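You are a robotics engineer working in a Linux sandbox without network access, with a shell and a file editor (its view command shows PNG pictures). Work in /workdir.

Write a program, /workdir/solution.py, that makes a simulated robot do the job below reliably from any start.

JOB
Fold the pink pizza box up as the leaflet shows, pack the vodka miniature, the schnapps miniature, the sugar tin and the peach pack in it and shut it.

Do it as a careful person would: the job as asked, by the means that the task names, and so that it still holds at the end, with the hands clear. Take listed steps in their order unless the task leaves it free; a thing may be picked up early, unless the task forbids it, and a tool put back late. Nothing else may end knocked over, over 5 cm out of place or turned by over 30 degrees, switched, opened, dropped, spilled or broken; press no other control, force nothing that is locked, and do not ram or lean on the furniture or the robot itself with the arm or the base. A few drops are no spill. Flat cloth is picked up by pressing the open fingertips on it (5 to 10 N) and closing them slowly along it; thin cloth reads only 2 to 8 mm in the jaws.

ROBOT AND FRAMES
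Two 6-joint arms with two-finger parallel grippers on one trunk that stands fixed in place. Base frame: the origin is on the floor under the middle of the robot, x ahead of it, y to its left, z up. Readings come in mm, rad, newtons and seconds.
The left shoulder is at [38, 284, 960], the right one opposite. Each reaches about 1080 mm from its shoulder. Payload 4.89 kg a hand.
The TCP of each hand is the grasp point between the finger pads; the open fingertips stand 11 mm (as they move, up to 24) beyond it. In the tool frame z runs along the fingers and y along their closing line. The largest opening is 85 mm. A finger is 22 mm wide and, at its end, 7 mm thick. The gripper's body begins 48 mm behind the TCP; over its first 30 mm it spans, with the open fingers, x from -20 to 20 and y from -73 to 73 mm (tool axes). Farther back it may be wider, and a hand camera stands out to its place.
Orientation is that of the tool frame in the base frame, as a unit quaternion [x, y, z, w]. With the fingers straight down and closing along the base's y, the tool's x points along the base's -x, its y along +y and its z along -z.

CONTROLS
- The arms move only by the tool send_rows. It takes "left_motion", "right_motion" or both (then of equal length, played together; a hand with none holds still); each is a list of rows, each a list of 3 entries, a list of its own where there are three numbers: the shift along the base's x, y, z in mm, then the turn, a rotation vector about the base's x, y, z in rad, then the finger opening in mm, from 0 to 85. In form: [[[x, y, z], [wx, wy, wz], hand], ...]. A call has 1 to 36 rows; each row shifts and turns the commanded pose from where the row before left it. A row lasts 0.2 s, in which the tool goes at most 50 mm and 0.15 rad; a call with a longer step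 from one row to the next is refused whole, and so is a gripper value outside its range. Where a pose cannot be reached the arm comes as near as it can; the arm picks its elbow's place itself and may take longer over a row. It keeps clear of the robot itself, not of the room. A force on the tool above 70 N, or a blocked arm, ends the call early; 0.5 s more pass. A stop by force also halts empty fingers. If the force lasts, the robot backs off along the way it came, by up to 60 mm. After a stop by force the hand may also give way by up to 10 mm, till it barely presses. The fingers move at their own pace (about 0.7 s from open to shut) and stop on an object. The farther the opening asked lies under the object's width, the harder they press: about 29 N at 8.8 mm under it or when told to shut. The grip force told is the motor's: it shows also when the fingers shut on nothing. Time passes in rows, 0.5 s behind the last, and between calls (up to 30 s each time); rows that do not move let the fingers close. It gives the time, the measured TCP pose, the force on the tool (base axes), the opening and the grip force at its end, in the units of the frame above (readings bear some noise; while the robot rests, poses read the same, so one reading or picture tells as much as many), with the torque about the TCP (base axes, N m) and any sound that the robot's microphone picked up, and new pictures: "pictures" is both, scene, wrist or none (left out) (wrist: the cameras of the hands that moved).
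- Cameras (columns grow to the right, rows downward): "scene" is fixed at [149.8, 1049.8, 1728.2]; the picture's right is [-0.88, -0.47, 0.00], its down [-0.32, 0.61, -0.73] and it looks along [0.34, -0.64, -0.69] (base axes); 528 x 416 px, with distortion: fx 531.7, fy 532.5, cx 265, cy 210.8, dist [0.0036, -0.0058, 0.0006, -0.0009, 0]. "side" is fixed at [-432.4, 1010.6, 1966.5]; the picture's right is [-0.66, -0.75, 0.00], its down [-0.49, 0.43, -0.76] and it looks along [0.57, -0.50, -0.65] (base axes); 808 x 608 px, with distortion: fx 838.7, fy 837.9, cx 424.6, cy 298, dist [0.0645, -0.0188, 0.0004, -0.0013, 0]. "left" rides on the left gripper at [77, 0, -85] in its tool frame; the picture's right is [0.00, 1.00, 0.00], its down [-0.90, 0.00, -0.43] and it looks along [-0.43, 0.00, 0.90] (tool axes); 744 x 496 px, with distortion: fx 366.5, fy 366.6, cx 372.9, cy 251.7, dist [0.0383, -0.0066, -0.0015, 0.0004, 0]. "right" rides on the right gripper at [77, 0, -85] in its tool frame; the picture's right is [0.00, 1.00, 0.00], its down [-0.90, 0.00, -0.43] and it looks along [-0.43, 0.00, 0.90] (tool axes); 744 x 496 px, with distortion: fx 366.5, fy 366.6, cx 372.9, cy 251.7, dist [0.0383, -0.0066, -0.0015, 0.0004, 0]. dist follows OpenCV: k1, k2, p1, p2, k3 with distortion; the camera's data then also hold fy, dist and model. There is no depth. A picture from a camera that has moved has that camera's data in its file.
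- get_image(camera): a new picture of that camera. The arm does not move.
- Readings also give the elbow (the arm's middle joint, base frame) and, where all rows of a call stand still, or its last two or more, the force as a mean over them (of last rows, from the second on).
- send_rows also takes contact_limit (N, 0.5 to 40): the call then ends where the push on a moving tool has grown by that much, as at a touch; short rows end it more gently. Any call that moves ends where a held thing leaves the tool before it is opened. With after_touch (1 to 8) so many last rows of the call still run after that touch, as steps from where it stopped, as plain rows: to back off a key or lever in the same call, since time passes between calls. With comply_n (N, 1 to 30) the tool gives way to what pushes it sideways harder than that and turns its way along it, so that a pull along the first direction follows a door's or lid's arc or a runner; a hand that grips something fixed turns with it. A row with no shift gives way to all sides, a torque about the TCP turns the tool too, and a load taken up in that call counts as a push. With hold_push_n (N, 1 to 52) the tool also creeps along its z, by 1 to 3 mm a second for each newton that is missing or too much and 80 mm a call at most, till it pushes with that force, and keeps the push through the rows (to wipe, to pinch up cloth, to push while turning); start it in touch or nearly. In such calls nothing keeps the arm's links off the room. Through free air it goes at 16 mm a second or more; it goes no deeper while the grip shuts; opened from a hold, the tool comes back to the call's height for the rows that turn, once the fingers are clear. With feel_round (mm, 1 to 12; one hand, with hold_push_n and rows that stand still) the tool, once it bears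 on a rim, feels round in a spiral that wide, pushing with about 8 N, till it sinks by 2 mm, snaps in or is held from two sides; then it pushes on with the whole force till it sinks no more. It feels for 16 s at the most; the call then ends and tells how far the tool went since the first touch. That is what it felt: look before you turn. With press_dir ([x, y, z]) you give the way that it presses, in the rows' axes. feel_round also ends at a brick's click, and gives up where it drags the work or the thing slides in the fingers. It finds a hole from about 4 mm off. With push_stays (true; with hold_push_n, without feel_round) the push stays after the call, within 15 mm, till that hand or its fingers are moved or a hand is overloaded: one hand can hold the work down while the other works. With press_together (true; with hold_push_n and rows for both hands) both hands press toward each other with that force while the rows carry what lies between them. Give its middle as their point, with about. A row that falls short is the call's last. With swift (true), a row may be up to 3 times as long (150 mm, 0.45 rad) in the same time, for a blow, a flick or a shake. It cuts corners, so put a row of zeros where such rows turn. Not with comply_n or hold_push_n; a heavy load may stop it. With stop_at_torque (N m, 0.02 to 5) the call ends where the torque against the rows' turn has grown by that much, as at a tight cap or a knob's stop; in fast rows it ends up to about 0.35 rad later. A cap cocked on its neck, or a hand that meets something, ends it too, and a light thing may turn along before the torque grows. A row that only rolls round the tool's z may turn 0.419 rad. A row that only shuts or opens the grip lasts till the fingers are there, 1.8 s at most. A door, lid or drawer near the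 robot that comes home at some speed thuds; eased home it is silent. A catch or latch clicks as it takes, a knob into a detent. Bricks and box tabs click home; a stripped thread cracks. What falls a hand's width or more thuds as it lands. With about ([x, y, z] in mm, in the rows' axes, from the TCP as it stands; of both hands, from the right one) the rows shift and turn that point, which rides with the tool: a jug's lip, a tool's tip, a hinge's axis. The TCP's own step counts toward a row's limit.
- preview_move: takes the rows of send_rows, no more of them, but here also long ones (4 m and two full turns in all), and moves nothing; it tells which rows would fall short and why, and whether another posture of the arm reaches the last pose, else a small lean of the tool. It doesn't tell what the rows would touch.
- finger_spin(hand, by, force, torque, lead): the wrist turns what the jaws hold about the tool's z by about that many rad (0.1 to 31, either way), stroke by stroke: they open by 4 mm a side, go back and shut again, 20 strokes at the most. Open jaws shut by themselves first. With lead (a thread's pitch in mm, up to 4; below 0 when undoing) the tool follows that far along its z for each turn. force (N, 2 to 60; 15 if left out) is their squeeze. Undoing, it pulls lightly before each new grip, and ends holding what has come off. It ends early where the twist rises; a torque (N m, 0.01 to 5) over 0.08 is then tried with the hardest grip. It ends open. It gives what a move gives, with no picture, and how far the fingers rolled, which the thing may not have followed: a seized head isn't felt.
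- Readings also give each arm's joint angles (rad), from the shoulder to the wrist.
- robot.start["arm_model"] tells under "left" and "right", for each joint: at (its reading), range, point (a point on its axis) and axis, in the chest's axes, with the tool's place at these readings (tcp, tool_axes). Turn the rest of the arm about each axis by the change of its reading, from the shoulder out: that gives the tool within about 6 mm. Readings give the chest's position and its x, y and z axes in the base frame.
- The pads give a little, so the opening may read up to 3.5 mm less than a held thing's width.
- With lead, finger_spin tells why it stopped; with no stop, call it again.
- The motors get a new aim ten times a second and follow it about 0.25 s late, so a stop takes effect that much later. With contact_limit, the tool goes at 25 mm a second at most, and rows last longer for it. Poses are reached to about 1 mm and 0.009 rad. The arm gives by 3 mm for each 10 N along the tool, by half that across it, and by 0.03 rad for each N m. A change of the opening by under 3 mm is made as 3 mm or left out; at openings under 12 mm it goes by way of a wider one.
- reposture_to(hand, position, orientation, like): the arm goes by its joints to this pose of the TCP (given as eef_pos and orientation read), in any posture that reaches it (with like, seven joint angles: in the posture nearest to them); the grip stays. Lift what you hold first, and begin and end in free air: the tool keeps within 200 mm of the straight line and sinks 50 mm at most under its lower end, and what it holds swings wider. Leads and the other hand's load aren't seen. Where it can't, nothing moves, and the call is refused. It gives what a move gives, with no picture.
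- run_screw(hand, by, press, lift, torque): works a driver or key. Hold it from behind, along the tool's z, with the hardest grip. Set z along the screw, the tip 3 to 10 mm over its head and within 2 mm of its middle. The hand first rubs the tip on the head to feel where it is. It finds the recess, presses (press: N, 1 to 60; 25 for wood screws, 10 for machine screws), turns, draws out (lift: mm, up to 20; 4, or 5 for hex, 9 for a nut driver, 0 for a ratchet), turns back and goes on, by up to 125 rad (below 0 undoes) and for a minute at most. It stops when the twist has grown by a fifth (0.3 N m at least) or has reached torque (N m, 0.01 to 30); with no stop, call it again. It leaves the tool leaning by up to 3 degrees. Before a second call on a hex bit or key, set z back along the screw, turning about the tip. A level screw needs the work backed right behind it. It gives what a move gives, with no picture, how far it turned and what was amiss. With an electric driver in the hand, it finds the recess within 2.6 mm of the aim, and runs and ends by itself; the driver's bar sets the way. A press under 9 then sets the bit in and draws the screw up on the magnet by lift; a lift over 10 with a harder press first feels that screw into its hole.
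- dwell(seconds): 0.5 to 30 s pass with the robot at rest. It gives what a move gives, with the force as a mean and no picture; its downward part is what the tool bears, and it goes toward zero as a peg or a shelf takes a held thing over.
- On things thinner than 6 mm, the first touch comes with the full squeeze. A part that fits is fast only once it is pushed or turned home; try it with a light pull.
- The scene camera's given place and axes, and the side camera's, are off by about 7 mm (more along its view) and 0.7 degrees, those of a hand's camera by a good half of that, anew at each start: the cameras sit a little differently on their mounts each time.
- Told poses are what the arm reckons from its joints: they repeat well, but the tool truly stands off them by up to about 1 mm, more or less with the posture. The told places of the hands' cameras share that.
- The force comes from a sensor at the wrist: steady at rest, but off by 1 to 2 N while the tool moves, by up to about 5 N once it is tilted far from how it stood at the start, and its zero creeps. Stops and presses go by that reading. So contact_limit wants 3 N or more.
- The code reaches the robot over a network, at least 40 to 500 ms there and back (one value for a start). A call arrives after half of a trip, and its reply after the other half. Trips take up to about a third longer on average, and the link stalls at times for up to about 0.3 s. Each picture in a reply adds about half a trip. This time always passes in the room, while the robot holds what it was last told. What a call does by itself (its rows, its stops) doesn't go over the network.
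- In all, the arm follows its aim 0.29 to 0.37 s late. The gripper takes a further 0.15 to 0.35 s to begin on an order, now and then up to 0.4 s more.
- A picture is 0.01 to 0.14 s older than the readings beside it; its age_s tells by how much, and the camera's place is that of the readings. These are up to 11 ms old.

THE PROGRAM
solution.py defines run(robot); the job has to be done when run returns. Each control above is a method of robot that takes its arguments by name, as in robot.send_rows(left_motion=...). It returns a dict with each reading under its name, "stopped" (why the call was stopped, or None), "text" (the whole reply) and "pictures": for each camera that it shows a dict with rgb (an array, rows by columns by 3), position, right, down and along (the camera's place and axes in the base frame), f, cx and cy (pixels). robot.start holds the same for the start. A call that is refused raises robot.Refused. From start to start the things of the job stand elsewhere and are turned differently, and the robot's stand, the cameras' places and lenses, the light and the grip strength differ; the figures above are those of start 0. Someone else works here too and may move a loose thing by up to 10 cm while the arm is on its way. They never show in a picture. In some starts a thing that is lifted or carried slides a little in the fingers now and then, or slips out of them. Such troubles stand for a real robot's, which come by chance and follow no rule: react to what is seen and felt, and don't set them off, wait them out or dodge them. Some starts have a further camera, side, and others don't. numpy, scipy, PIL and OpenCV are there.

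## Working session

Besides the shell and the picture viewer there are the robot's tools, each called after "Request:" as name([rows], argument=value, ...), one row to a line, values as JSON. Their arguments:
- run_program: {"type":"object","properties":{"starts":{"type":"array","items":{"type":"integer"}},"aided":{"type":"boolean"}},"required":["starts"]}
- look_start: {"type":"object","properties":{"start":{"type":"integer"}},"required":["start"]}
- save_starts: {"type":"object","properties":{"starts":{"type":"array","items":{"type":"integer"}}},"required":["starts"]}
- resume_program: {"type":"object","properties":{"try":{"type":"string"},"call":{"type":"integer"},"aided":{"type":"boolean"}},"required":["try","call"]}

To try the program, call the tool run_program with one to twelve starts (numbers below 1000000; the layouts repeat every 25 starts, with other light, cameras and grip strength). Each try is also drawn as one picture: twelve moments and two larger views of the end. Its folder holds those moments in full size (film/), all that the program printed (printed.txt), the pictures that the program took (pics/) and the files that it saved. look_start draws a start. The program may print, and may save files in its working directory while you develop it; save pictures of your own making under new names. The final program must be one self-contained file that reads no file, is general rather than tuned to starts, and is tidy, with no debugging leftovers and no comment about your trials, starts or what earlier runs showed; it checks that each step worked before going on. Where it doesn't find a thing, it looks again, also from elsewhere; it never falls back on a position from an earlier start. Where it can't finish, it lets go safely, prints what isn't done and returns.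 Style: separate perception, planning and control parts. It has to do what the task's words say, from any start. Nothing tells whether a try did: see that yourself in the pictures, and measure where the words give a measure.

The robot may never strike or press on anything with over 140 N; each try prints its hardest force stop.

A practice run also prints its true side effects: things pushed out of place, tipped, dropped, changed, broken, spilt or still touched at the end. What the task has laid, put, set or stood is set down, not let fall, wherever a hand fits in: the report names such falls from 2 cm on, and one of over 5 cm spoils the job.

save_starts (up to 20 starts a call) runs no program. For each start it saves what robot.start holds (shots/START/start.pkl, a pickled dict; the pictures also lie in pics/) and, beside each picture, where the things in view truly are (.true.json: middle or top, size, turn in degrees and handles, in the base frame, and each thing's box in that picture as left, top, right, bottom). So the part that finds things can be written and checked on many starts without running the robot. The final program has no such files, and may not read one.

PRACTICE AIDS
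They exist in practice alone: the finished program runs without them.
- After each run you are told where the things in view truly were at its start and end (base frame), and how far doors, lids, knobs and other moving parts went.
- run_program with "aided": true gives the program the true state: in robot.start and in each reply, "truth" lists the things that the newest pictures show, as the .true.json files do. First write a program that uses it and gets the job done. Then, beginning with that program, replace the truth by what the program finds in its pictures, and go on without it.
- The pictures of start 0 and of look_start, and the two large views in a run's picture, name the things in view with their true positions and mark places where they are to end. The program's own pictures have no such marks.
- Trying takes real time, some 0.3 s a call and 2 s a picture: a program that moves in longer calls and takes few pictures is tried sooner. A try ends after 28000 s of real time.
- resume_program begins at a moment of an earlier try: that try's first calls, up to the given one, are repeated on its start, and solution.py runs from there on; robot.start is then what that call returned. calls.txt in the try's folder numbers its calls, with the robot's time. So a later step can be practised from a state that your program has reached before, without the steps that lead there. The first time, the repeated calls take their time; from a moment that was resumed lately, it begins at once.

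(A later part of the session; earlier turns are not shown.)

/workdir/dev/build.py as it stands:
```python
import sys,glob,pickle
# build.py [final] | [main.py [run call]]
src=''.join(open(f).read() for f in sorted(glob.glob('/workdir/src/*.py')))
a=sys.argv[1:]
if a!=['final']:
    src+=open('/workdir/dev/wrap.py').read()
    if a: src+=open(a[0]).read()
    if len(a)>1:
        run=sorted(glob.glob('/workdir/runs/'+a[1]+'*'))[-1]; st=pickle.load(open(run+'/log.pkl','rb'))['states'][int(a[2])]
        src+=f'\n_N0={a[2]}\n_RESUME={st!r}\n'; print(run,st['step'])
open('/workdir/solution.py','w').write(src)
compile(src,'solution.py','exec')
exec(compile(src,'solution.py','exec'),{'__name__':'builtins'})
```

```bash
cd /workdir && grep -v "hold:[79]\|park\|wait" runs/068_start210/log.txt | sed -E 's/ r[0-9.-]+ T[0-9-]+//; s/ [0-9]+s / /' | cut -c1-140
```

```text
   # fold the left wing cpu 1
238 view_from:1<find_box:3 L[50.3 158.9 223.9] p18 g0.0 F[2.4 -0.1 -0.6] err[-0.8 2.6 -0.7]+0.7 LS=90 RS=90 LFE=90 LBE=92 RBE=90 WT=88 IW=91
239 view_from:2<find_box:3 PIC left err[-0.8 2.6 -0.7]+0.7
240 hold:6<fold_on_lid:3 L[49.6 224.6 10.8] p27 g0.0 F[2.3 0.1 0.9] err[0.9 8.3 -0.7]-0.1 tilt28 RFE=90 LID=3
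241 press:2<hold:8 L[49.8 224.7 7. ] p27 g0.0 F[-3.2 3.4 37.9] err[0.8 9.8 -0.7]-0.3 tilt30
242 press:2<hold:10 L[49.7 224.7 7. ] p27 g0.0 F[-1.9 1.7 39.7] err[0.8 9.8 -0.7]-0.3 tilt30
243 view_from:1<find_box:3 R[-100.2 225.5 112. ] p-0 g85.0 F[0.3 -0.3 0.4] err[0.8 9.8 -0.7]-0.3 tilt30
244 view_from:2<find_box:3 PIC right err[0.8 9.8 -0.7]-0.3 tilt30
245 fold_panel:6<fold_on_lid:7 R[-87.6 224.1 32. ] p0 g24.5 F[0.7 -0. -0.1] err[-1. 8.7 -0.7]-0.2 tilt30
246 fold_panel:7<fold_on_lid:7 R[-56.6 223.9 11.3] p0 g24.5 F[0.4 -0.4 0.4] err[-1. 8.7 -0.7]-0.2 tilt30
248 fold_panel:10<fold_on_lid:7 R[-98.7 223.5 110.4] p0 g24.5 F[0. -0.2 0.1] err[-0.9 8.5 -0.7]-0.2 tilt30
249 view_from:1<look:2 R[-41.8 224.5 109.3] p0 g24.5 F[-0.1 -0.3 0.2] err[-0.9 8.5 -0.7]-0.2 tilt30
250 view_from:2<look:2 PIC right err[-0.9 8.5 -0.7]-0.2 tilt30
251 view_from:1<look:2 R[-100.2 224.1 112.8] p0 g85.3 F[0.4 -0.2 0.4] err[-1.5 9.3 -0.7]-0.5 tilt30
252 view_from:2<look:2 PIC right err[-1.5 9.3 -0.7]-0.5 tilt30
254 fold_on_lid:11<fold_wing:3 L[48.8 159.8 120.5] p18 g0.0 F[2.9 -0.1 -0.6] err[-0.9 -1.5 -0.7]+0.0 BW=27 LID=4
256 view_from:1<find_box:3 L[50. 159.2 224.2] p19 g0.0 F[2.7 -0.2 0.1] err[-0.9 -1.5 -0.7]+0.0
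257 view_from:2<find_box:3 PIC left err[-0.9 -1.5 -0.7]+0.0
258 hold:6<fold_on_lid:3 L[50.8 225.6 10.2] p27 g0.0 F[2. -0.6 1.2] err[1.3 8.3 -0.7]-0.1 tilt28 LID=3
259 press:2<hold:8 L[50.2 225.2 7. ] p27 g0.0 F[-4.4 5.4 38.5] err[1.4 9.2 -0.7]+0.0 tilt30
260 press:2<hold:10 L[50.2 225.2 7. ] p27 g0.0 F[-1.5 1.3 40.6] err[1.4 9.2 -0.7]+0.0 tilt30
261 view_from:1<find_box:3 R[-101. 225. 112.] p0 g85.3 F[0.2 -0.1 0.5] err[1.4 9.2 -0.7]+0.0 tilt30
262 view_from:2<find_box:3 PIC right err[1.4 9.2 -0.7]+0.0 tilt30
263 touch_down:2<catch_edge:4 R[-100.3 225.1 7.7] p0 g85.3 F[-0.1 -0.1 0.6] err[-0.6 8.7 -0.7]+0.2 tilt30
264 touch_down:3<catch_edge:4 R[-100.6 224.9 1.7] p-0 g85.3 F[-0.8 1. 0.6] err[-0.6 8.7 -0.7]+0.2 tilt30
265 catch_edge:11<fake:2 R[-95.7 224.8 2.6] p0 g85.7 F[-6.5 0. 9.3] err[-0.6 8.7 -0.7]+0.2 tilt30
266 press:2<press:1 R[-89.4 224.9 23.6] p-0 g85.7 F[-12.1 1. 1.4] err[-0.6 8.7 -0.7]+0.2 tilt30 LW=31
267 catch_edge:13<fake:2 R[-95. 224.3 3.2] p0 g85.7 F[-3.8 0.1 6.5] err[-0.6 8.7 -0.7]+0.2 tilt30 LW=9
268 press:2<press:1 R[-87.6 224.6 21.2] p0 g85.7 F[-11. -1.2 1.4] err[-0.6 8.7 -0.7]+0.2 tilt30 LW=37
269 fold_panel:6<fold_on_lid:7 R[-88.4 224.6 30. ] p0 g24.5 F[-2.9 0.4 -2.3] err[-0.4 8.9 -0.7]+0.1 tilt30 LW=86
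270 fold_panel:7<fold_on_lid:7 R[-57.4 224.7 11.8] p0 g24.5/2 F[-3.7 -0.5 4.1] err[-0.4 8.9 -0.7]+0.1 tilt30 LW=163
272 fold_panel:10<fold_on_lid:7 R[-99.4 224.7 111.8] p0 g24.1 F[0.2 -0.3 0.4] err[-0.4 8.9 -0.7]+0.1 tilt30 LW=97
273 view_from:1<look:2 R[-42.2 224.7 109.6] p-0 g24.1 F[-0.2 0.3 0.4] err[-0.4 8.9 -0.7]+0.1 tilt30
274 view_from:2<look:2 PIC right err[-0.4 8.9 -0.7]+0.1 tilt30
276 fold_on_lid:11<fold_wing:3 L[46.8 159.8 120.9] p18 g0.0 F[2.9 -0.7 -0.1] err[-1.7 -0.8 -0.7]-0.1 LID=4
   # fold the flap cpu 4
278 view_from:1<find_box:3 R[0.9 133.4 182.3] p40 g0.0 F[-1.5 -1.2 2.5] err[-1.7 -0.8 -0.7]-0.1
279 view_from:2<find_box:3 PIC right err[-1.7 -0.8 -0.7]-0.1
280 hold:6<fold_on_lid:3 R[-0.6 175. 9.8] p22 g0.0 F[-0.8 -0.5 1.2] err[-0.7 8.9 -0.7]-0.3 tilt26
281 press:2<hold:8 R[-0.7 175.1 6.2] p22 g0.0 F[-11.4 4.7 39.8] err[-1. 10.8 -0.7]-0.3 tilt29 LID=2
282 press:2<hold:10 R[-0.6 175.1 6.2] p22 g0.0 F[-4.4 1.5 39.1] err[-1. 10.8 -0.7]-0.3 tilt29
283 view_from:1<find_box:3 L[-0.2 317.3 113.1] p0 g85.3 F[1.5 0.5 0.8] err[-1. 10.8 -0.7]-0.3 tilt29
284 view_from:2<find_box:3 PIC left err[-1. 10.8 -0.7]-0.3 tilt29
285 touch_down:2<catch_edge:4 L[-0.1 316. 6.8] p0 g85.3 F[1.8 -0.2 1.2] err[-0. 8.1 -0.7]-0.2 tilt29
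286 touch_down:3<catch_edge:4 L[0.3 316.2 2.8] p0 g85.3 F[1.5 0.1 0.5] err[-0. 8.1 -0.7]-0.2 tilt29
287 catch_edge:11<fake:2 L[0.4 311.7 2.7] p-0 g85.7 F[1.2 3.8 6.7] err[-0. 8.1 -0.7]-0.2 tilt29
288 press:2<press:1 L[-0. 293.4 24.3] p-1 g85.3 F[-0.4 4.2 -0.6] err[-0. 8.1 -0.7]-0.2 tilt29 FL=55
289 catch_edge:13<fake:2 L[-0.6 311.3 2.5] p-0 g85.3 F[1.2 3.2 6.3] err[-0. 8.1 -0.7]-0.2 tilt29 FL=25
290 press:2<press:1 L[-0.4 293.1 20.4] p-1 g85.3 F[1.9 2.8 -1.7] err[-0. 8.1 -0.7]-0.2 tilt29 FL=55
291 fold_panel:6<fold_on_lid:7 L[-0.3 304.7 30.4] p-0 g24.8 F[2.2 1.8 -0.7] err[-0. 8.1 -0.7]-0.2 tilt29 FL=84
292 fold_panel:7<fold_on_lid:7 L[-0.6 282.2 25.3] p-0 g24.8 F[0.2 3.2 3.6] err[-0. 8.1 -0.7]-0.2 tilt29 FL=128
293 fold_panel:10<fold_on_lid:7 L[-0.8 315.6 111.4] p-0 g24.5 F[2. -0. 0.1] err[-0. 8.1 -0.7]-0.2 tilt29 FL=65
294 view_from:1<look:2 L[-1. 258.3 110.3] p-0 g24.5 F[1.4 0. 0.6] err[-0. 8.1 -0.7]-0.2 tilt29
295 view_from:2<look:2 PIC left err[-0. 8.1 -0.7]-0.2 tilt29
297 fold_on_lid:11<fold_flap:2 R[0.7 131. 72.9] p40 g0.0 F[-1.2 -0.4 1.9] err[0.2 -1.4 -0.7]-0.1 LID=4
```

```bash
cd /workdir && python3 dev/build.py && cp -r src dev/src_069
```

```text
(no output)
```

Request:
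run_program(starts=[235,240,248,247,249,246,236,227,234,239], aided=true)

```text
start 235: the program ran to its end; ended at 1042 s after 375 calls; force stops 0; side effects: none; picture: runs/069_start235/film.png
truly, at the start (base frame, mm): pink pizza box middle [694.0, 91.0, 741.0], turned 58.0 degrees; vodka miniature middle [955.0, -63.0, 750.0], turned -110.0 degrees; pink pizza box inside top [693.0, 91.0, 743.0], turned 58.0 degrees; schnapps miniature middle [735.0, -294.0, 750.0], turned -95.0 degrees; sugar tin middle [696.0, -205.0, 750.0], turned 164.0 degrees; peach pack middle [915.0, -174.0, 750.0], turned 148.0 degrees; pink pizza box right back ear middle [662.0, 258.0, 741.0], turned to 0.0 degrees (shut 90.0, open 0.0); pink pizza box back wall middle [595.0, 152.0, 741.0], turned to -0.0 degrees (shut 90.0, open 0.0); pink pizza box right side middle [760.0, 198.0, 741.0], turned to 0.0 degrees (shut 90.0, open 0.0); pink pizza box right lid wing middle [559.0, 310.0, 741.0], turned to 0.0 degrees (shut 90.0, open 0.0); pink pizza box lid middle [501.0, 210.0, 741.0], turned to 0.0 degrees (shut 90.0, open 0.0); pink pizza box left back ear middle [530.0, 44.0, 741.0], turned to 0.0 degrees (shut 90.0, open 0.0); leaflet middle [906.0, 353.0, 873.0], turned -60.0 degrees; pink pizza box right front ear middle [860.0, 136.0, 741.0], turned to -0.0 degrees (shut 90.0, open 0.0); pink pizza box left side middle [628.0, -17.0, 741.0], turned to 0.0 degrees (shut 90.0, open 0.0); pink pizza box front wall middle [793.0, 30.0, 741.0], turned to -0.0 degrees (shut 90.0, open 0.0)
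truly, at the end (base frame, mm): pink pizza box middle [693.0, 89.0, 741.0], turned 59.0 degrees; vodka miniature middle [640.0, 80.0, 753.0], turned -31.0 degrees; pink pizza box inside top [692.0, 90.0, 743.0], turned 59.0 degrees; schnapps miniature middle [694.0, 46.0, 753.0], turned -31.0 degrees; sugar tin middle [680.0, 154.0, 753.0], turned -146.0 degrees; peach pack middle [739.0, 119.0, 753.0], turned -32.0 degrees; pink pizza box left side middle [640.0, 2.0, 766.0], turned to 89.8 degrees (shut 90.0, open 0.0); pink pizza box left lid wing middle [641.0, 11.0, 770.0], turned to 98.9 degrees (shut 90.0, open 0.0); pink pizza box left back ear middle [579.0, 72.0, 766.0], turned to 89.4 degrees (shut 90.0, open 0.0); pink pizza box left front ear middle [731.0, -19.0, 766.0], turned to 89.6 degrees (shut 90.0, open 0.0); pink pizza box back wall middle [614.0, 137.0, 766.0], turned to 87.5 degrees (shut 90.0, open 0.0); pink pizza box lid middle [687.0, 93.0, 789.0], turned to 93.3 degrees (shut 90.0, open 0.0); pink pizza box wall top middle [769.0, 43.0, 791.0], turned to 87.9 degrees (shut 90.0, open 0.0); pink pizza box lid flap middle [762.0, 47.0, 768.0], turned to 86.4 degrees (shut 90.0, open 0.0); pink pizza box inner wall middle [765.0, 45.0, 767.0], turned to 91.3 degrees (shut 90.0, open 0.0); pink pizza box front wall middle [772.0, 41.0, 766.0], turned to 89.4 degrees (shut 90.0, open 0.0)
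truly, parts that move: pink pizza box right back ear turns from 90 (shut) to 0 (open) degrees: 0 at the start, -44.1 to 155.1 on the way, 91.5 at the end; pink pizza box back wall turns from 90 (shut) to 0 (open) degrees: -0 at the start, -0 to 90.6 on the way, 87.5 at the end; pink pizza box right side turns from 90 (shut) to 0 (open) degrees: 0 at the start, 0 to 150.6 on the way, 89.8 at the end; pink pizza box right lid wing turns from 90 (shut) to 0 (open) degrees: 0 at the start, 0 to 161 on the way, 95.2 at the end; pink pizza box lid turns from 90 (shut) to 0 (open) degrees: 0 at the start, 0 to 93.3 on the way, 93.3 at the end; pink pizza box left back ear turns from 90 (shut) to 0 (open) degrees: 0 at the start, -39.9 to 157.3 on the way, 89.4 at the end; pink pizza box right front ear turns from 90 (shut) to 0 (open) degrees: -0 at the start, -44.2 to 138.7 on the way, 89.6 at the end; pink pizza box left side turns from 90 (shut) to 0 (open) degrees: 0 at the start, 0 to 149.6 on the way, 89.8 at the end
The box is folded, packed and shut.
calls 375 cpu 30

start 240: the program ran to its end; ended at 1008 s after 391 calls; force stops 0; side effects: none; picture: runs/069_start240/film.png
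truly, at the start (base frame, mm): pink pizza box middle [659.0, 201.0, 741.0], turned 47.0 degrees; vodka miniature middle [720.0, -76.0, 750.0], turned 136.0 degrees; pink pizza box inside top [658.0, 202.0, 743.0], turned 47.0 degrees; schnapps miniature middle [852.0, -97.0, 750.0], turned 139.0 degrees; sugar tin middle [817.0, -268.0, 750.0], turned 125.0 degrees; peach pack middle [1004.0, 24.0, 750.0], turned 123.0 degrees; pink pizza box right back ear middle [659.0, 372.0, 741.0], turned to 0.0 degrees (shut 90.0, open 0.0); pink pizza box back wall middle [573.0, 280.0, 741.0], turned to -0.0 degrees (shut 90.0, open 0.0); pink pizza box right side middle [744.0, 293.0, 741.0], turned to 0.0 degrees (shut 90.0, open 0.0); pink pizza box right lid wing middle [568.0, 442.0, 741.0], turned to 0.0 degrees (shut 90.0, open 0.0); pink pizza box lid middle [492.0, 355.0, 741.0], turned to 0.0 degrees (shut 90.0, open 0.0); pink pizza box left back ear middle [488.0, 187.0, 741.0], turned to 0.0 degrees (shut 90.0, open 0.0); pink pizza box left lid wing middle [411.0, 272.0, 741.0], turned to 0.0 degrees (shut 90.0, open 0.0); pink pizza box left side middle [573.0, 108.0, 741.0], turned to 0.0 degrees (shut 90.0, open 0.0); pink pizza box right front ear middle [831.0, 214.0, 741.0], turned to -0.0 degrees (shut 90.0, open 0.0); pink pizza box front wall middle [744.0, 122.0, 741.0], turned to -0.0 degrees (shut 90.0, open 0.0)
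truly, at the end (base frame, mm): pink pizza box middle [655.0, 197.0, 741.0], turned 47.0 degrees; vodka miniature middle [599.0, 197.0, 753.0], turned 137.0 degrees; pink pizza box inside top [653.0, 199.0, 743.0], turned 47.0 degrees; schnapps miniature middle [644.0, 150.0, 753.0], turned 138.0 degrees; sugar tin middle [652.0, 259.0, 753.0], turned -120.0 degrees; peach pack middle [704.0, 213.0, 753.0], turned 138.0 degrees; pink pizza box left side middle [586.0, 123.0, 766.0], turned to 91.0 degrees (shut 90.0, open 0.0); pink pizza box left lid wing middle [587.0, 131.0, 770.0], turned to 97.6 degrees (shut 90.0, open 0.0); pink pizza box left front ear middle [671.0, 85.0, 766.0], turned to 89.6 degrees (shut 90.0, open 0.0); pink pizza box left back ear middle [540.0, 203.0, 765.0], turned to 89.5 degrees (shut 90.0, open 0.0); pink pizza box right back ear middle [640.0, 311.0, 765.0], turned to 89.5 degrees (shut 90.0, open 0.0); pink pizza box wall top middle [720.0, 137.0, 790.0], turned to 90.9 degrees (shut 90.0, open 0.0)
truly, parts that move: pink pizza box right back ear turns from 90 (shut) to 0 (open) degrees: 0 at the start, -40.3 to 154.4 on the way, 89.5 at the end; pink pizza box back wall turns from 90 (shut) to 0 (open) degrees: -0 at the start, -0 to 90.6 on the way, 87.5 at the end; pink pizza box right side turns from 90 (shut) to 0 (open) degrees: 0 at the start, 0 to 149.7 on the way, 91 at the end; pink pizza box right lid wing turns from 90 (shut) to 0 (open) degrees: 0 at the start, 0 to 160.1 on the way, 94.4 at the end; pink pizza box lid turns from 90 (shut) to 0 (open) degrees: 0 at the start, 0 to 93.7 on the way, 93.7 at the end; pink pizza box left back ear turns from 90 (shut) to 0 (open) degrees: 0 at the start, -36.5 to 156.3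 on the way, 89.5 at the end; pink pizza box left lid wing turns from 90 (shut) to 0 (open) degrees: 0 at the start, 0 to 165.4 on the way, 97.6 at the end; pink pizza box left side turns from 90 (shut) to 0 (open) degrees: 0 at the start, 0 to 148.7 on the way, 91 at the end
The box is folded, packed and shut.
calls 391 cpu 30

start 248: the program ran to its end; ended at 1074 s after 372 calls; force stops 0; side effects: none; picture: runs/069_start248/film.png
truly, at the start (base frame, mm): pink pizza box middle [747.0, 101.0, 741.0], turned 51.0 degrees; vodka miniature middle [864.0, -159.0, 750.0], turned 16.0 degrees; pink pizza box inside top [746.0, 102.0, 743.0], turned 51.0 degrees; schnapps miniature middle [825.0, -287.0, 750.0], turned 114.0 degrees; sugar tin middle [1000.0, -70.0, 750.0], turned 35.0 degrees; peach pack middle [987.0, -175.0, 750.0], turned -118.0 degrees; pink pizza box left lid wing middle [495.0, 155.0, 741.0], turned to 0.0 degrees (shut 90.0, open 0.0); pink pizza box lid middle [570.0, 243.0, 741.0], turned to 0.0 degrees (shut 90.0, open 0.0); pink pizza box left back ear middle [578.0, 75.0, 741.0], turned to 0.0 degrees (shut 90.0, open 0.0); pink pizza box back wall middle [657.0, 174.0, 741.0], turned to -0.0 degrees (shut 90.0, open 0.0); pink pizza box lid flap middle [487.0, 310.0, 741.0], turned to 0.0 degrees (shut 90.0, open 0.0); pink pizza box right lid wing middle [640.0, 336.0, 741.0], turned to 0.0 degrees (shut 90.0, open 0.0); pink pizza box left side middle [669.0, 3.0, 741.0], turned to 0.0 degrees (shut 90.0, open 0.0); pink pizza box right back ear middle [736.0, 272.0, 741.0], turned to 0.0 degrees (shut 90.0, open 0.0); pink pizza box right side middle [826.0, 199.0, 741.0], turned to 0.0 degrees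 (shut 90.0, open 0.0); pink pizza box left front ear middle [760.0, -71.0, 741.0], turned to -0.0 degrees (shut 90.0, open 0.0)
truly, at the end (base frame, mm): pink pizza box middle [739.0, 101.0, 741.0], turned 52.0 degrees; vodka miniature middle [687.0, 96.0, 753.0], turned -36.0 degrees; pink pizza box inside top [737.0, 102.0, 743.0], turned 52.0 degrees; schnapps miniature middle [735.0, 57.0, 753.0], turned 143.0 degrees; sugar tin middle [732.0, 164.0, 753.0], turned 86.0 degrees; peach pack middle [788.0, 124.0, 753.0], turned -37.0 degrees; pink pizza box left side middle [677.0, 20.0, 766.0], turned to 89.6 degrees (shut 90.0, open 0.0); pink pizza box left lid wing middle [678.0, 28.0, 770.0], turned to 96.9 degrees (shut 90.0, open 0.0); pink pizza box left back ear middle [624.0, 96.0, 766.0], turned to 89.4 degrees (shut 90.0, open 0.0); pink pizza box left front ear middle [765.0, -11.0, 766.0], turned to 89.6 degrees (shut 90.0, open 0.0); pink pizza box back wall middle [665.0, 157.0, 766.0], turned to 87.5 degrees (shut 90.0, open 0.0); pink pizza box lid middle [733.0, 105.0, 789.0], turned to 93.2 degrees (shut 90.0, open 0.0)
truly, parts that move: pink pizza box left lid wing turns from 90 (shut) to 0 (open) degrees: 0 at the start, 0 to 164.1 on the way, 96.9 at the end; pink pizza box lid turns from 90 (shut) to 0 (open) degrees: 0 at the start, 0 to 93.2 on the way, 93.2 at the end; pink pizza box left back ear turns from 90 (shut) to 0 (open) degrees: 0 at the start, -36.3 to 153.8 on the way, 89.4 at the end; pink pizza box back wall turns from 90 (shut) to 0 (open) degrees: -0 at the start, -0 to 90.5 on the way, 87.5 at the end; pink pizza box lid flap turns from 90 (shut) to 0 (open) degrees: 0 at the start, 0 to 127.6 on the way, 86.5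 at the end; pink pizza box right lid wing turns from 90 (shut) to 0 (open) degrees: 0 at the start, 0 to 159 on the way, 94 at the end; pink pizza box left side turns from 90 (shut) to 0 (open) degrees: 0 at the start, 0 to 148.7 on the way, 89.6 at the end; pink pizza box right back ear turns from 90 (shut) to 0 (open) degrees: 0 at the start, -41 to 154.1 on the way, 90.7 at the end
The box is folded, packed and shut.
calls 372 cpu 28

start 247: the program ran to its end; ended at 996 s after 403 calls; force stops 0; side effects: none; picture: runs/069_start247/film.png
truly, at the start (base frame, mm): pink pizza box middle [743.0, 137.0, 741.0], turned 57.0 degrees; vodka miniature middle [796.0, -129.0, 750.0], turned -129.0 degrees; pink pizza box inside top [742.0, 137.0, 743.0], turned 57.0 degrees; schnapps miniature middle [868.0, -295.0, 750.0], turned 92.0 degrees; sugar tin middle [979.0, -9.0, 750.0], turned -86.0 degrees; peach pack middle [977.0, -141.0, 750.0], turned -89.0 degrees; pink pizza box lid middle [553.0, 261.0, 741.0], turned to 0.0 degrees (shut 90.0, open 0.0); pink pizza box left lid wing middle [487.0, 165.0, 741.0], turned to 0.0 degrees (shut 90.0, open 0.0); pink pizza box lid flap middle [464.0, 319.0, 741.0], turned to 0.0 degrees (shut 90.0, open 0.0); pink pizza box back wall middle [646.0, 200.0, 741.0], turned to -0.0 degrees (shut 90.0, open 0.0); pink pizza box left back ear middle [578.0, 94.0, 741.0], turned to 0.0 degrees (shut 90.0, open 0.0); pink pizza box right lid wing middle [614.0, 360.0, 741.0], turned to 0.0 degrees (shut 90.0, open 0.0); pink pizza box right back ear middle [715.0, 305.0, 741.0], turned to 0.0 degrees (shut 90.0, open 0.0); pink pizza box left side middle [674.0, 31.0, 741.0], turned to 0.0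 degrees (shut 90.0, open 0.0); pink pizza box left front ear middle [773.0, -33.0, 741.0], turned to -0.0 degrees (shut 90.0, open 0.0); pink pizza box right side middle [812.0, 242.0, 741.0], turned to 0.0 degrees (shut 90.0, open 0.0)
truly, at the end (base frame, mm): pink pizza box middle [737.0, 132.0, 741.0], turned 57.0 degrees; vodka miniature middle [686.0, 126.0, 753.0], turned -33.0 degrees; pink pizza box inside top [736.0, 133.0, 743.0], turned 57.0 degrees; sugar tin middle [726.0, 194.0, 753.0], turned -33.0 degrees; peach pack middle [787.0, 158.0, 753.0], turned -32.0 degrees; pink pizza box left side middle [682.0, 47.0, 766.0], turned to 89.7 degrees (shut 90.0, open 0.0); pink pizza box left lid wing middle [682.0, 55.0, 770.0], turned to 98.4 degrees (shut 90.0, open 0.0); pink pizza box left back ear middle [622.0, 118.0, 766.0], turned to 89.4 degrees (shut 90.0, open 0.0); pink pizza box left front ear middle [772.0, 23.0, 766.0], turned to 89.6 degrees (shut 90.0, open 0.0); pink pizza box back wall middle [659.0, 183.0, 766.0], turned to 87.5 degrees (shut 90.0, open 0.0)
truly, parts that move: pink pizza box lid turns from 90 (shut) to 0 (open) degrees: 0 at the start, 0 to 93.6 on the way, 93.5 at the end; pink pizza box left lid wing turns from 90 (shut) to 0 (open) degrees: 0 at the start, 0 to 166.7 on the way, 98.4 at the end; pink pizza box lid flap turns from 90 (shut) to 0 (open) degrees: 0 at the start, 0 to 128.2 on the way, 86.2 at the end; pink pizza box back wall turns from 90 (shut) to 0 (open) degrees: -0 at the start, -0 to 90.5 on the way, 87.5 at the end; pink pizza box left back ear turns from 90 (shut) to 0 (open) degrees: 0 at the start, -36.4 to 155.2 on the way, 89.4 at the end; pink pizza box right lid wing turns from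 90 (shut) to 0 (open) degrees: 0 at the start, 0 to 160.9 on the way, 94.9 at the end; pink pizza box right back ear turns from 90 (shut) to 0 (open) degrees: 0 at the start, -30.8 to 153.3 on the way, 90.1 at the end; pink pizza box left side turns from 90 (shut) to 0 (open) degrees: 0 at the start, 0 to 148.7 on the way, 89.7 at the end
Trying to lock the front wall: the inner wall sprang back.
Trying to pack the schnapps miniature: the schnapps miniature slipped out.
The box is folded, packed and shut.
calls 403 cpu 30

start 249: the program ran to its end; ended at 966 s after 391 calls; force stops 0; side effects: none; picture: runs/069_start249/film.png
truly, at the start (base frame, mm): pink pizza box middle [563.0, 278.0, 741.0], turned 41.0 degrees; vodka miniature middle [598.0, -5.0, 750.0], turned -74.0 degrees; pink pizza box inside top [562.0, 280.0, 743.0], turned 41.0 degrees; schnapps miniature middle [719.0, -121.0, 750.0], turned 34.0 degrees; sugar tin middle [847.0, 168.0, 750.0], turned 134.0 degrees; peach pack middle [842.0, 54.0, 750.0], turned -150.0 degrees; pink pizza box back wall middle [486.0, 366.0, 741.0], turned to -0.0 degrees (shut 90.0, open 0.0); pink pizza box lid middle [413.0, 449.0, 741.0], turned to 0.0 degrees (shut 90.0, open 0.0); pink pizza box right back ear middle [581.0, 448.0, 741.0], turned to 0.0 degrees (shut 90.0, open 0.0); pink pizza box left front ear middle [546.0, 107.0, 741.0], turned to -0.0 degrees (shut 90.0, open 0.0); pink pizza box left back ear middle [392.0, 282.0, 741.0], turned to 0.0 degrees (shut 90.0, open 0.0); pink pizza box right lid wing middle [498.0, 528.0, 741.0], turned to 0.0 degrees (shut 90.0, open 0.0); pink pizza box right side middle [658.0, 362.0, 741.0], turned to 0.0 degrees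 (shut 90.0, open 0.0); pink pizza box left lid wing middle [324.0, 375.0, 741.0], turned to 0.0 degrees (shut 90.0, open 0.0); pink pizza box left side middle [469.0, 195.0, 741.0], turned to 0.0 degrees (shut 90.0, open 0.0); pink pizza box lid flap middle [343.0, 529.0, 741.0], turned to 0.0 degrees (shut 90.0, open 0.0)
truly, at the end (base frame, mm): pink pizza box middle [622.0, 203.0, 741.0], turned 41.0 degrees; vodka miniature middle [569.0, 208.0, 753.0], turned -49.0 degrees; pink pizza box inside top [621.0, 204.0, 743.0], turned 41.0 degrees; schnapps miniature middle [607.0, 157.0, 753.0], turned 131.0 degrees; sugar tin middle [625.0, 264.0, 753.0], turned 167.0 degrees; peach pack middle [676.0, 216.0, 753.0], turned 132.0 degrees; pink pizza box left side middle [546.0, 136.0, 766.0], turned to 90.1 degrees (shut 90.0, open 0.0); pink pizza box left front ear middle [626.0, 89.0, 766.0], turned to 89.6 degrees (shut 90.0, open 0.0); pink pizza box left lid wing middle [548.0, 143.0, 770.0], turned to 93.4 degrees (shut 90.0, open 0.0); pink pizza box wall top middle [681.0, 137.0, 791.0], turned to 89.2 degrees (shut 90.0, open 0.0); pink pizza box left back ear middle [508.0, 221.0, 766.0], turned to 89.4 degrees (shut 90.0, open 0.0); pink pizza box right back ear middle [619.0, 318.0, 766.0], turned to 89.4 degrees (shut 90.0, open 0.0); pink pizza box front wall middle [683.0, 134.0, 766.0], turned to 89.4 degrees (shut 90.0, open 0.0); pink pizza box lid flap middle [675.0, 143.0, 769.0], turned to 86.6 degrees (shut 90.0, open 0.0); pink pizza box inner wall middle [678.0, 139.0, 767.0], turned to 90.0 degrees (shut 90.0, open 0.0); pink pizza box back wall middle [561.0, 273.0, 766.0], turned to 87.5 degrees (shut 90.0, open 0.0)
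truly, parts that move: pink pizza box back wall turns from 90 (shut) to 0 (open) degrees: -0 at the start, -0.1 to 90.6 on the way, 87.5 at the end; pink pizza box lid turns from 90 (shut) to 0 (open) degrees: 0 at the start, 0 to 93.1 on the way, 93.1 at the end; pink pizza box right back ear turns from 90 (shut) to 0 (open) degrees: 0 at the start, -39.8 to 154.7 on the way, 89.4 at the end; pink pizza box left front ear turns from 90 (shut) to 0 (open) degrees: -0 at the start, -28.3 to 140.1 on the way, 89.6 at the end; pink pizza box left back ear turns from 90 (shut) to 0 (open) degrees: 0 at the start, -28.2 to 156.3 on the way, 89.4 at the end; pink pizza box right lid wing turns from 90 (shut) to 0 (open) degrees: 0 at the start, 0 to 159.9 on the way, 94.3 at the end; pink pizza box right side turns from 90 (shut) to 0 (open) degrees: 0 at the start, 0 to 149.6 on the way, 90.3 at the end; pink pizza box left lid wing turns from 90 (shut) to 0 (open) degrees: 0 at the start, 0 to 158.7 on the way, 93.4 at the end
The box is folded, packed and shut.
calls 391 cpu 29

start 246: the program ran to its end; ended at 945 s after 391 calls; force stops 0; side effects: none; picture: runs/069_start246/film.png
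truly, at the start (base frame, mm): pink pizza box middle [706.0, 195.0, 741.0], turned 52.0 degrees; vodka miniature middle [685.0, -90.0, 750.0], turned -45.0 degrees; pink pizza box inside top [704.0, 196.0, 743.0], turned 52.0 degrees; schnapps miniature middle [779.0, -239.0, 750.0], turned -142.0 degrees; sugar tin middle [855.0, -57.0, 750.0], turned -68.0 degrees; peach pack middle [1020.0, -137.0, 750.0], turned 84.0 degrees; pink pizza box back wall middle [614.0, 267.0, 741.0], turned to -0.0 degrees (shut 90.0, open 0.0); pink pizza box lid middle [527.0, 335.0, 741.0], turned to 0.0 degrees (shut 90.0, open 0.0); pink pizza box left back ear middle [537.0, 167.0, 741.0], turned to 0.0 degrees (shut 90.0, open 0.0); pink pizza box left lid wing middle [453.0, 245.0, 741.0], turned to 0.0 degrees (shut 90.0, open 0.0); pink pizza box left side middle [628.0, 96.0, 741.0], turned to 0.0 degrees (shut 90.0, open 0.0); pink pizza box lid flap middle [443.0, 401.0, 741.0], turned to 0.0 degrees (shut 90.0, open 0.0); pink pizza box right lid wing middle [596.0, 428.0, 741.0], turned to 0.0 degrees (shut 90.0, open 0.0); pink pizza box right back ear middle [692.0, 366.0, 741.0], turned to 0.0 degrees (shut 90.0, open 0.0); pink pizza box right side middle [783.0, 294.0, 741.0], turned to 0.0 degrees (shut 90.0, open 0.0); pink pizza box left front ear middle [721.0, 23.0, 741.0], turned to -0.0 degrees (shut 90.0, open 0.0)
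truly, at the end (base frame, mm): pink pizza box middle [698.0, 193.0, 741.0], turned 54.0 degrees; vodka miniature middle [644.0, 188.0, 753.0], turned -36.0 degrees; pink pizza box inside top [697.0, 194.0, 743.0], turned 54.0 degrees; schnapps miniature middle [696.0, 149.0, 753.0], turned -36.0 degrees; sugar tin middle [688.0, 256.0, 753.0], turned -11.0 degrees; pink pizza box left side middle [638.0, 111.0, 766.0], turned to 89.8 degrees (shut 90.0, open 0.0); pink pizza box left lid wing middle [638.0, 118.0, 770.0], turned to 93.5 degrees (shut 90.0, open 0.0); pink pizza box left back ear middle [583.0, 185.0, 766.0], turned to 89.4 degrees (shut 90.0, open 0.0); pink pizza box left front ear middle [727.0, 82.0, 766.0], turned to 89.6 degrees (shut 90.0, open 0.0)
truly, parts that move: pink pizza box back wall turns from 90 (shut) to 0 (open) degrees: -0 at the start, -0 to 90.6 on the way, 87.5 at the end; pink pizza box lid turns from 90 (shut) to 0 (open) degrees: 0 at the start, 0 to 93.6 on the way, 93.6 at the end; pink pizza box left back ear turns from 90 (shut) to 0 (open) degrees: 0 at the start, -42.1 to 156.7 on the way, 89.4 at the end; pink pizza box left lid wing turns from 90 (shut) to 0 (open) degrees: 0 at the start, 0 to 158.7 on the way, 93.5 at the end; pink pizza box left side turns from 90 (shut) to 0 (open) degrees: 0 at the start, 0 to 150.1 on the way, 89.8 at the end; pink pizza box lid flap turns from 90 (shut) to 0 (open) degrees: 0 at the start, 0 to 127.1 on the way, 86.1 at the end; pink pizza box right lid wing turns from 90 (shut) to 0 (open) degrees: 0 at the start, 0 to 159.2 on the way, 93.8 at the end; pink pizza box right back ear turns from 90 (shut) to 0 (open) degrees: 0 at the start, -43.3 to 153.9 on the way, 90.5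 at the end
Trying to pack the vodka miniature: the vodka miniature slipped out.
The box is folded, packed and shut.
calls 391 cpu 32

start 236: the program ran to its end; ended at 965 s after 378 calls; force stops 0; side effects: none; picture: runs/069_start236/film.png
truly, at the start (base frame, mm): pink pizza box middle [732.0, 119.0, 741.0], turned 15.0 degrees; vodka miniature middle [783.0, -152.0, 750.0], turned -59.0 degrees; pink pizza box inside top [731.0, 121.0, 743.0], turned 15.0 degrees; schnapps miniature middle [826.0, -302.0, 750.0], turned -143.0 degrees; sugar tin middle [675.0, -140.0, 750.0], turned 44.0 degrees; peach pack middle [953.0, -156.0, 750.0], turned 143.0 degrees; pink pizza box left back ear middle [580.0, 199.0, 741.0], turned to 0.0 degrees (shut 90.0, open 0.0); pink pizza box left side middle [610.0, 87.0, 741.0], turned to 0.0 degrees (shut 90.0, open 0.0); pink pizza box back wall middle [702.0, 232.0, 741.0], turned to -0.0 degrees (shut 90.0, open 0.0); pink pizza box left lid wing middle [560.0, 312.0, 741.0], turned to 0.0 degrees (shut 90.0, open 0.0); pink pizza box lid middle [673.0, 339.0, 741.0], turned to 0.0 degrees (shut 90.0, open 0.0); pink pizza box left front ear middle [640.0, -26.0, 741.0], turned to -0.0 degrees (shut 90.0, open 0.0); pink pizza box front wall middle [762.0, 7.0, 741.0], turned to -0.0 degrees (shut 90.0, open 0.0); pink pizza box right back ear middle [824.0, 264.0, 741.0], turned to 0.0 degrees (shut 90.0, open 0.0); pink pizza box right side middle [854.0, 152.0, 741.0], turned to 0.0 degrees (shut 90.0, open 0.0); pink pizza box wall top middle [769.0, -20.0, 741.0], turned to -0.0 degrees (shut 90.0, open 0.0)
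truly, at the end (base frame, mm): pink pizza box middle [750.0, 28.0, 741.0], turned 15.0 degrees; vodka miniature middle [704.0, 56.0, 753.0], turned -75.0 degrees; pink pizza box inside top [750.0, 30.0, 743.0], turned 15.0 degrees; schnapps miniature middle [716.0, -7.0, 753.0], turned -75.0 degrees; sugar tin middle [781.0, 81.0, 753.0], turned 51.0 degrees; peach pack middle [802.0, 15.0, 753.0], turned 105.0 degrees; pink pizza box left side middle [652.0, 2.0, 766.0], turned to 90.0 degrees (shut 90.0, open 0.0); pink pizza box left lid wing middle [656.0, 7.0, 771.0], turned to 92.8 degrees (shut 90.0, open 0.0); pink pizza box left front ear middle [703.0, -76.0, 766.0], turned to 89.6 degrees (shut 90.0, open 0.0); pink pizza box left back ear middle [656.0, 94.0, 766.0], turned to 89.4 degrees (shut 90.0, open 0.0); pink pizza box wall top middle [773.0, -57.0, 791.0], turned to 88.7 degrees (shut 90.0, open 0.0); pink pizza box lid flap middle [771.0, -49.0, 770.0], turned to 86.8 degrees (shut 90.0, open 0.0); pink pizza box inner wall middle [772.0, -54.0, 767.0], turned to 90.5 degrees (shut 90.0, open 0.0); pink pizza box front wall middle [774.0, -61.0, 766.0], turned to 89.4 degrees (shut 90.0, open 0.0); pink pizza box lid middle [748.0, 35.0, 790.0], turned to 92.8 degrees (shut 90.0, open 0.0); pink pizza box back wall middle [726.0, 118.0, 766.0], turned to 87.4 degrees (shut 90.0, open 0.0)
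truly, parts that move: pink pizza box left back ear turns from 90 (shut) to 0 (open) degrees: 0 at the start, -35.3 to 154.8 on the way, 89.4 at the end; pink pizza box left side turns from 90 (shut) to 0 (open) degrees: 0 at the start, 0 to 148.5 on the way, 90 at the end; pink pizza box back wall turns from 90 (shut) to 0 (open) degrees: -0 at the start, -0.1 to 90.5 on the way, 87.4 at the end; pink pizza box left lid wing turns from 90 (shut) to 0 (open) degrees: 0 at the start, 0 to 157.6 on the way, 92.8 at the end; pink pizza box lid turns from 90 (shut) to 0 (open) degrees: 0 at the start, 0 to 92.8 on the way, 92.8 at the end; pink pizza box left front ear turns from 90 (shut) to 0 (open) degrees: -0 at the start, -35.4 to 139.6 on the way, 89.6 at the end; pink pizza box front wall turns from 90 (shut) to 0 (open) degrees: -0 at the start, -0 to 91 on the way, 89.4 at the end; pink pizza box right back ear turns from 90 (shut) to 0 (open) degrees: 0 at the start, -27.9 to 154.6 on the way, 90.8 at the end
The box is folded, packed and shut.
calls 378 cpu 29

start 227: the program ran to its end; ended at 924 s after 388 calls; force stops 0; side effects: none; picture: runs/069_start227/film.png
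truly, at the start (base frame, mm): pink pizza box middle [730.0, 126.0, 741.0], turned 23.0 degrees; vodka miniature middle [959.0, -20.0, 750.0], turned 129.0 degrees; pink pizza box inside top [729.0, 127.0, 743.0], turned 23.0 degrees; schnapps miniature middle [770.0, -223.0, 750.0], turned 35.0 degrees; sugar tin middle [981.0, -220.0, 750.0], turned -5.0 degrees; peach pack middle [878.0, -170.0, 750.0], turned 7.0 degrees; pink pizza box lid middle [641.0, 335.0, 741.0], turned to 0.0 degrees (shut 90.0, open 0.0); pink pizza box back wall middle [685.0, 233.0, 741.0], turned to -0.0 degrees (shut 90.0, open 0.0); pink pizza box right lid wing middle [747.0, 383.0, 741.0], turned to 0.0 degrees (shut 90.0, open 0.0); pink pizza box left lid wing middle [533.0, 293.0, 741.0], turned to 0.0 degrees (shut 90.0, open 0.0); pink pizza box lid flap middle [600.0, 433.0, 741.0], turned to 0.0 degrees (shut 90.0, open 0.0); pink pizza box right back ear middle [801.0, 282.0, 741.0], turned to 0.0 degrees (shut 90.0, open 0.0); pink pizza box left back ear middle [569.0, 183.0, 741.0], turned to 0.0 degrees (shut 90.0, open 0.0); leaflet middle [956.0, 353.0, 873.0], turned -60.0 degrees; pink pizza box right side middle [846.0, 175.0, 741.0], turned to 0.0 degrees (shut 90.0, open 0.0); pink pizza box left side middle [614.0, 77.0, 741.0], turned to 0.0 degrees (shut 90.0, open 0.0)
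truly, at the end (base frame, mm): pink pizza box middle [735.0, 93.0, 741.0], turned 23.0 degrees; vodka miniature middle [684.0, 114.0, 753.0], turned 113.0 degrees; pink pizza box inside top [734.0, 95.0, 743.0], turned 23.0 degrees; schnapps miniature middle [708.0, 55.0, 753.0], turned 113.0 degrees; sugar tin middle [756.0, 150.0, 753.0], turned 86.0 degrees; peach pack middle [788.0, 88.0, 753.0], turned -66.0 degrees; pink pizza box left side middle [641.0, 53.0, 766.0], turned to 90.3 degrees (shut 90.0, open 0.0); pink pizza box left lid wing middle [645.0, 59.0, 771.0], turned to 93.7 degrees (shut 90.0, open 0.0); pink pizza box left front ear middle [703.0, -17.0, 766.0], turned to 89.6 degrees (shut 90.0, open 0.0); pink pizza box left back ear middle [632.0, 146.0, 766.0], turned to 89.4 degrees (shut 90.0, open 0.0); pink pizza box wall top middle [769.0, 11.0, 791.0], turned to 88.8 degrees (shut 90.0, open 0.0); pink pizza box lid flap middle [766.0, 19.0, 769.0], turned to 86.8 degrees (shut 90.0, open 0.0); pink pizza box front wall middle [771.0, 8.0, 766.0], turned to 89.4 degrees (shut 90.0, open 0.0); pink pizza box inner wall middle [768.0, 15.0, 767.0], turned to 90.3 degrees (shut 90.0, open 0.0); pink pizza box lid middle [732.0, 99.0, 790.0], turned to 92.9 degrees (shut 90.0, open 0.0)
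truly, parts that move: pink pizza box lid turns from 90 (shut) to 0 (open) degrees: 0 at the start, 0 to 92.9 on the way, 92.9 at the end; pink pizza box back wall turns from 90 (shut) to 0 (open) degrees: -0 at the start, -0 to 90.5 on the way, 87.5 at the end; pink pizza box right lid wing turns from 90 (shut) to 0 (open) degrees: 0 at the start, 0 to 159.1 on the way, 93.7 at the end; pink pizza box left lid wing turns from 90 (shut) to 0 (open) degrees: 0 at the start, 0 to 159 on the way, 93.7 at the end; pink pizza box lid flap turns from 90 (shut) to 0 (open) degrees: 0 at the start, 0 to 128.9 on the way, 86.8 at the end; pink pizza box right back ear turns from 90 (shut) to 0 (open) degrees: 0 at the start, -32.5 to 153.9 on the way, 90.4 at the end; pink pizza box left back ear turns from 90 (shut) to 0 (open) degrees: 0 at the start, -39.4 to 156.2 on the way, 89.4 at the end; pink pizza box right side turns from 90 (shut) to 0 (open) degrees: 0 at the start, 0 to 147.8 on the way, 90.1 at the end
Trying to pack the vodka miniature: the fingers met something at the vodka miniature.
The box is folded, packed and shut.
calls 388 cpu 29

start 234: the program ran to its end; ended at 925 s after 383 calls; force stops 0; side effects: none; picture: runs/069_start234/film.png
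truly, at the start (base frame, mm): pink pizza box middle [624.0, 286.0, 741.0], turned 17.0 degrees; vodka miniature middle [611.0, 13.0, 750.0], turned -41.0 degrees; pink pizza box inside top [623.0, 288.0, 743.0], turned 17.0 degrees; schnapps miniature middle [853.0, 79.0, 750.0], turned -87.0 degrees; sugar tin middle [830.0, -3.0, 750.0], turned -134.0 degrees; peach pack middle [981.0, -70.0, 750.0], turned -130.0 degrees; pink pizza box right lid wing middle [666.0, 541.0, 741.0], turned to 0.0 degrees (shut 90.0, open 0.0); pink pizza box right back ear middle [710.0, 434.0, 741.0], turned to 0.0 degrees (shut 90.0, open 0.0); pink pizza box back wall middle [589.0, 397.0, 741.0], turned to -0.0 degrees (shut 90.0, open 0.0); pink pizza box lid middle [556.0, 503.0, 741.0], turned to 0.0 degrees (shut 90.0, open 0.0); leaflet middle [888.0, 472.0, 873.0], turned -58.0 degrees; pink pizza box lid flap middle [525.0, 605.0, 741.0], turned to 0.0 degrees (shut 90.0, open 0.0); pink pizza box right side middle [744.0, 324.0, 741.0], turned to 0.0 degrees (shut 90.0, open 0.0); pink pizza box left lid wing middle [444.0, 472.0, 741.0], turned to 0.0 degrees (shut 90.0, open 0.0); pink pizza box left back ear middle [469.0, 359.0, 741.0], turned to 0.0 degrees (shut 90.0, open 0.0); pink pizza box left side middle [503.0, 249.0, 741.0], turned to 0.0 degrees (shut 90.0, open 0.0)
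truly, at the end (base frame, mm): pink pizza box middle [646.0, 195.0, 741.0], turned 17.0 degrees; vodka miniature middle [604.0, 222.0, 753.0], turned -73.0 degrees; pink pizza box inside top [646.0, 197.0, 743.0], turned 17.0 degrees; schnapps miniature middle [618.0, 160.0, 753.0], turned -73.0 degrees; sugar tin middle [679.0, 251.0, 753.0], turned -129.0 degrees; peach pack middle [700.0, 185.0, 753.0], turned -73.0 degrees; pink pizza box left front ear middle [603.0, 90.0, 766.0], turned to 89.6 degrees (shut 90.0, open 0.0); pink pizza box left side middle [549.0, 165.0, 766.0], turned to 89.6 degrees (shut 90.0, open 0.0); pink pizza box left lid wing middle [554.0, 171.0, 770.0], turned to 93.6 degrees (shut 90.0, open 0.0); pink pizza box wall top middle [673.0, 111.0, 791.0], turned to 88.2 degrees (shut 90.0, open 0.0); pink pizza box front wall middle [674.0, 108.0, 766.0], turned to 89.4 degrees (shut 90.0, open 0.0); pink pizza box inner wall middle [672.0, 115.0, 767.0], turned to 90.9 degrees (shut 90.0, open 0.0); pink pizza box lid flap middle [670.0, 119.0, 768.0], turned to 86.3 degrees (shut 90.0, open 0.0); pink pizza box left back ear middle [549.0, 258.0, 766.0], turned to 89.4 degrees (shut 90.0, open 0.0); pink pizza box lid middle [644.0, 202.0, 789.0], turned to 93.4 degrees (shut 90.0, open 0.0)
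truly, parts that move: pink pizza box right lid wing turns from 90 (shut) to 0 (open) degrees: 0 at the start, 0 to 158 on the way, 93 at the end; pink pizza box right back ear turns from 90 (shut) to 0 (open) degrees: 0 at the start, -36.7 to 153.8 on the way, 90.3 at the end; pink pizza box back wall turns from 90 (shut) to 0 (open) degrees: -0 at the start, -0.1 to 90.5 on the way, 87.5 at the end; pink pizza box lid turns from 90 (shut) to 0 (open) degrees: 0 at the start, -0.1 to 93.4 on the way, 93.4 at the end; pink pizza box lid flap turns from 90 (shut) to 0 (open) degrees: 0 at the start, 0 to 129.3 on the way, 86.3 at the end; pink pizza box right side turns from 90 (shut) to 0 (open) degrees: 0 at the start, 0 to 148.8 on the way, 89.6 at the end; pink pizza box left lid wing turns from 90 (shut) to 0 (open) degrees: 0 at the start, 0 to 159 on the way, 93.6 at the end; pink pizza box left back ear turns from 90 (shut) to 0 (open) degrees: 0 at the start, -37.5 to 154.6 on the way, 89.4 at the end
The box is folded, packed and shut.
calls 383 cpu 31

start 239: the program ran to its end; ended at 1012 s after 372 calls; force stops 0; side effects: none; picture: runs/069_start239/film.png
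truly, at the start (base frame, mm): pink pizza box middle [767.0, 103.0, 741.0], turned 49.0 degrees; vodka miniature middle [682.0, -145.0, 750.0], turned -93.0 degrees; pink pizza box inside top [766.0, 104.0, 743.0], turned 49.0 degrees; schnapps miniature middle [853.0, -237.0, 750.0], turned 64.0 degrees; sugar tin middle [888.0, -138.0, 750.0], turned 67.0 degrees; peach pack middle [1020.0, -127.0, 750.0], turned 77.0 degrees; pink pizza box left lid wing middle [518.0, 168.0, 741.0], turned to 0.0 degrees (shut 90.0, open 0.0); pink pizza box lid middle [597.0, 253.0, 741.0], turned to 0.0 degrees (shut 90.0, open 0.0); pink pizza box back wall middle [680.0, 180.0, 741.0], turned to -0.0 degrees (shut 90.0, open 0.0); pink pizza box left back ear middle [597.0, 85.0, 741.0], turned to 0.0 degrees (shut 90.0, open 0.0); pink pizza box lid flap middle [516.0, 323.0, 741.0], turned to 0.0 degrees (shut 90.0, open 0.0); pink pizza box right lid wing middle [671.0, 342.0, 741.0], turned to 0.0 degrees (shut 90.0, open 0.0); pink pizza box right back ear middle [763.0, 274.0, 741.0], turned to 0.0 degrees (shut 90.0, open 0.0); pink pizza box left side middle [684.0, 8.0, 741.0], turned to 0.0 degrees (shut 90.0, open 0.0); pink pizza box left front ear middle [773.0, -69.0, 741.0], turned to -0.0 degrees (shut 90.0, open 0.0); pink pizza box right side middle [851.0, 198.0, 741.0], turned to 0.0 degrees (shut 90.0, open 0.0)
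truly, at the end (base frame, mm): pink pizza box middle [760.0, 100.0, 741.0], turned 49.0 degrees; vodka miniature middle [705.0, 98.0, 753.0], turned -40.0 degrees; pink pizza box inside top [759.0, 101.0, 743.0], turned 49.0 degrees; schnapps miniature middle [749.0, 56.0, 753.0], turned 139.0 degrees; sugar tin middle [752.0, 165.0, 753.0], turned 118.0 degrees; peach pack middle [809.0, 117.0, 753.0], turned 139.0 degrees; pink pizza box left side middle [693.0, 23.0, 766.0], turned to 90.3 degrees (shut 90.0, open 0.0); pink pizza box left lid wing middle [694.0, 30.0, 770.0], turned to 92.8 degrees (shut 90.0, open 0.0); pink pizza box left back ear middle [645.0, 102.0, 766.0], turned to 89.5 degrees (shut 90.0, open 0.0); pink pizza box left front ear middle [779.0, -13.0, 766.0], turned to 89.6 degrees (shut 90.0, open 0.0)
truly, parts that move: pink pizza box left lid wing turns from 90 (shut) to 0 (open) degrees: 0 at the start, 0 to 157.6 on the way, 92.8 at the end; pink pizza box lid turns from 90 (shut) to 0 (open) degrees: 0 at the start, 0 to 93.5 on the way, 93.5 at the end; pink pizza box back wall turns from 90 (shut) to 0 (open) degrees: -0 at the start, -0 to 90.5 on the way, 87.5 at the end; pink pizza box left back ear turns from 90 (shut) to 0 (open) degrees: 0 at the start, -50.7 to 154.8 on the way, 89.5 at the end; pink pizza box lid flap turns from 90 (shut) to 0 (open) degrees: 0 at the start, 0 to 129.4 on the way, 86.2 at the end; pink pizza box right lid wing turns from 90 (shut) to 0 (open) degrees: 0 at the start, 0 to 160.7 on the way, 94.5 at the end; pink pizza box right back ear turns from 90 (shut) to 0 (open) degrees: 0 at the start, -33 to 153.7 on the way, 90.4 at the end; pink pizza box left side turns from 90 (shut) to 0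 (open) degrees: 0 at the start, 0 to 152.4 on the way, 90.3 at the end
The box is folded, packed and shut.
calls 372 cpu 28
```

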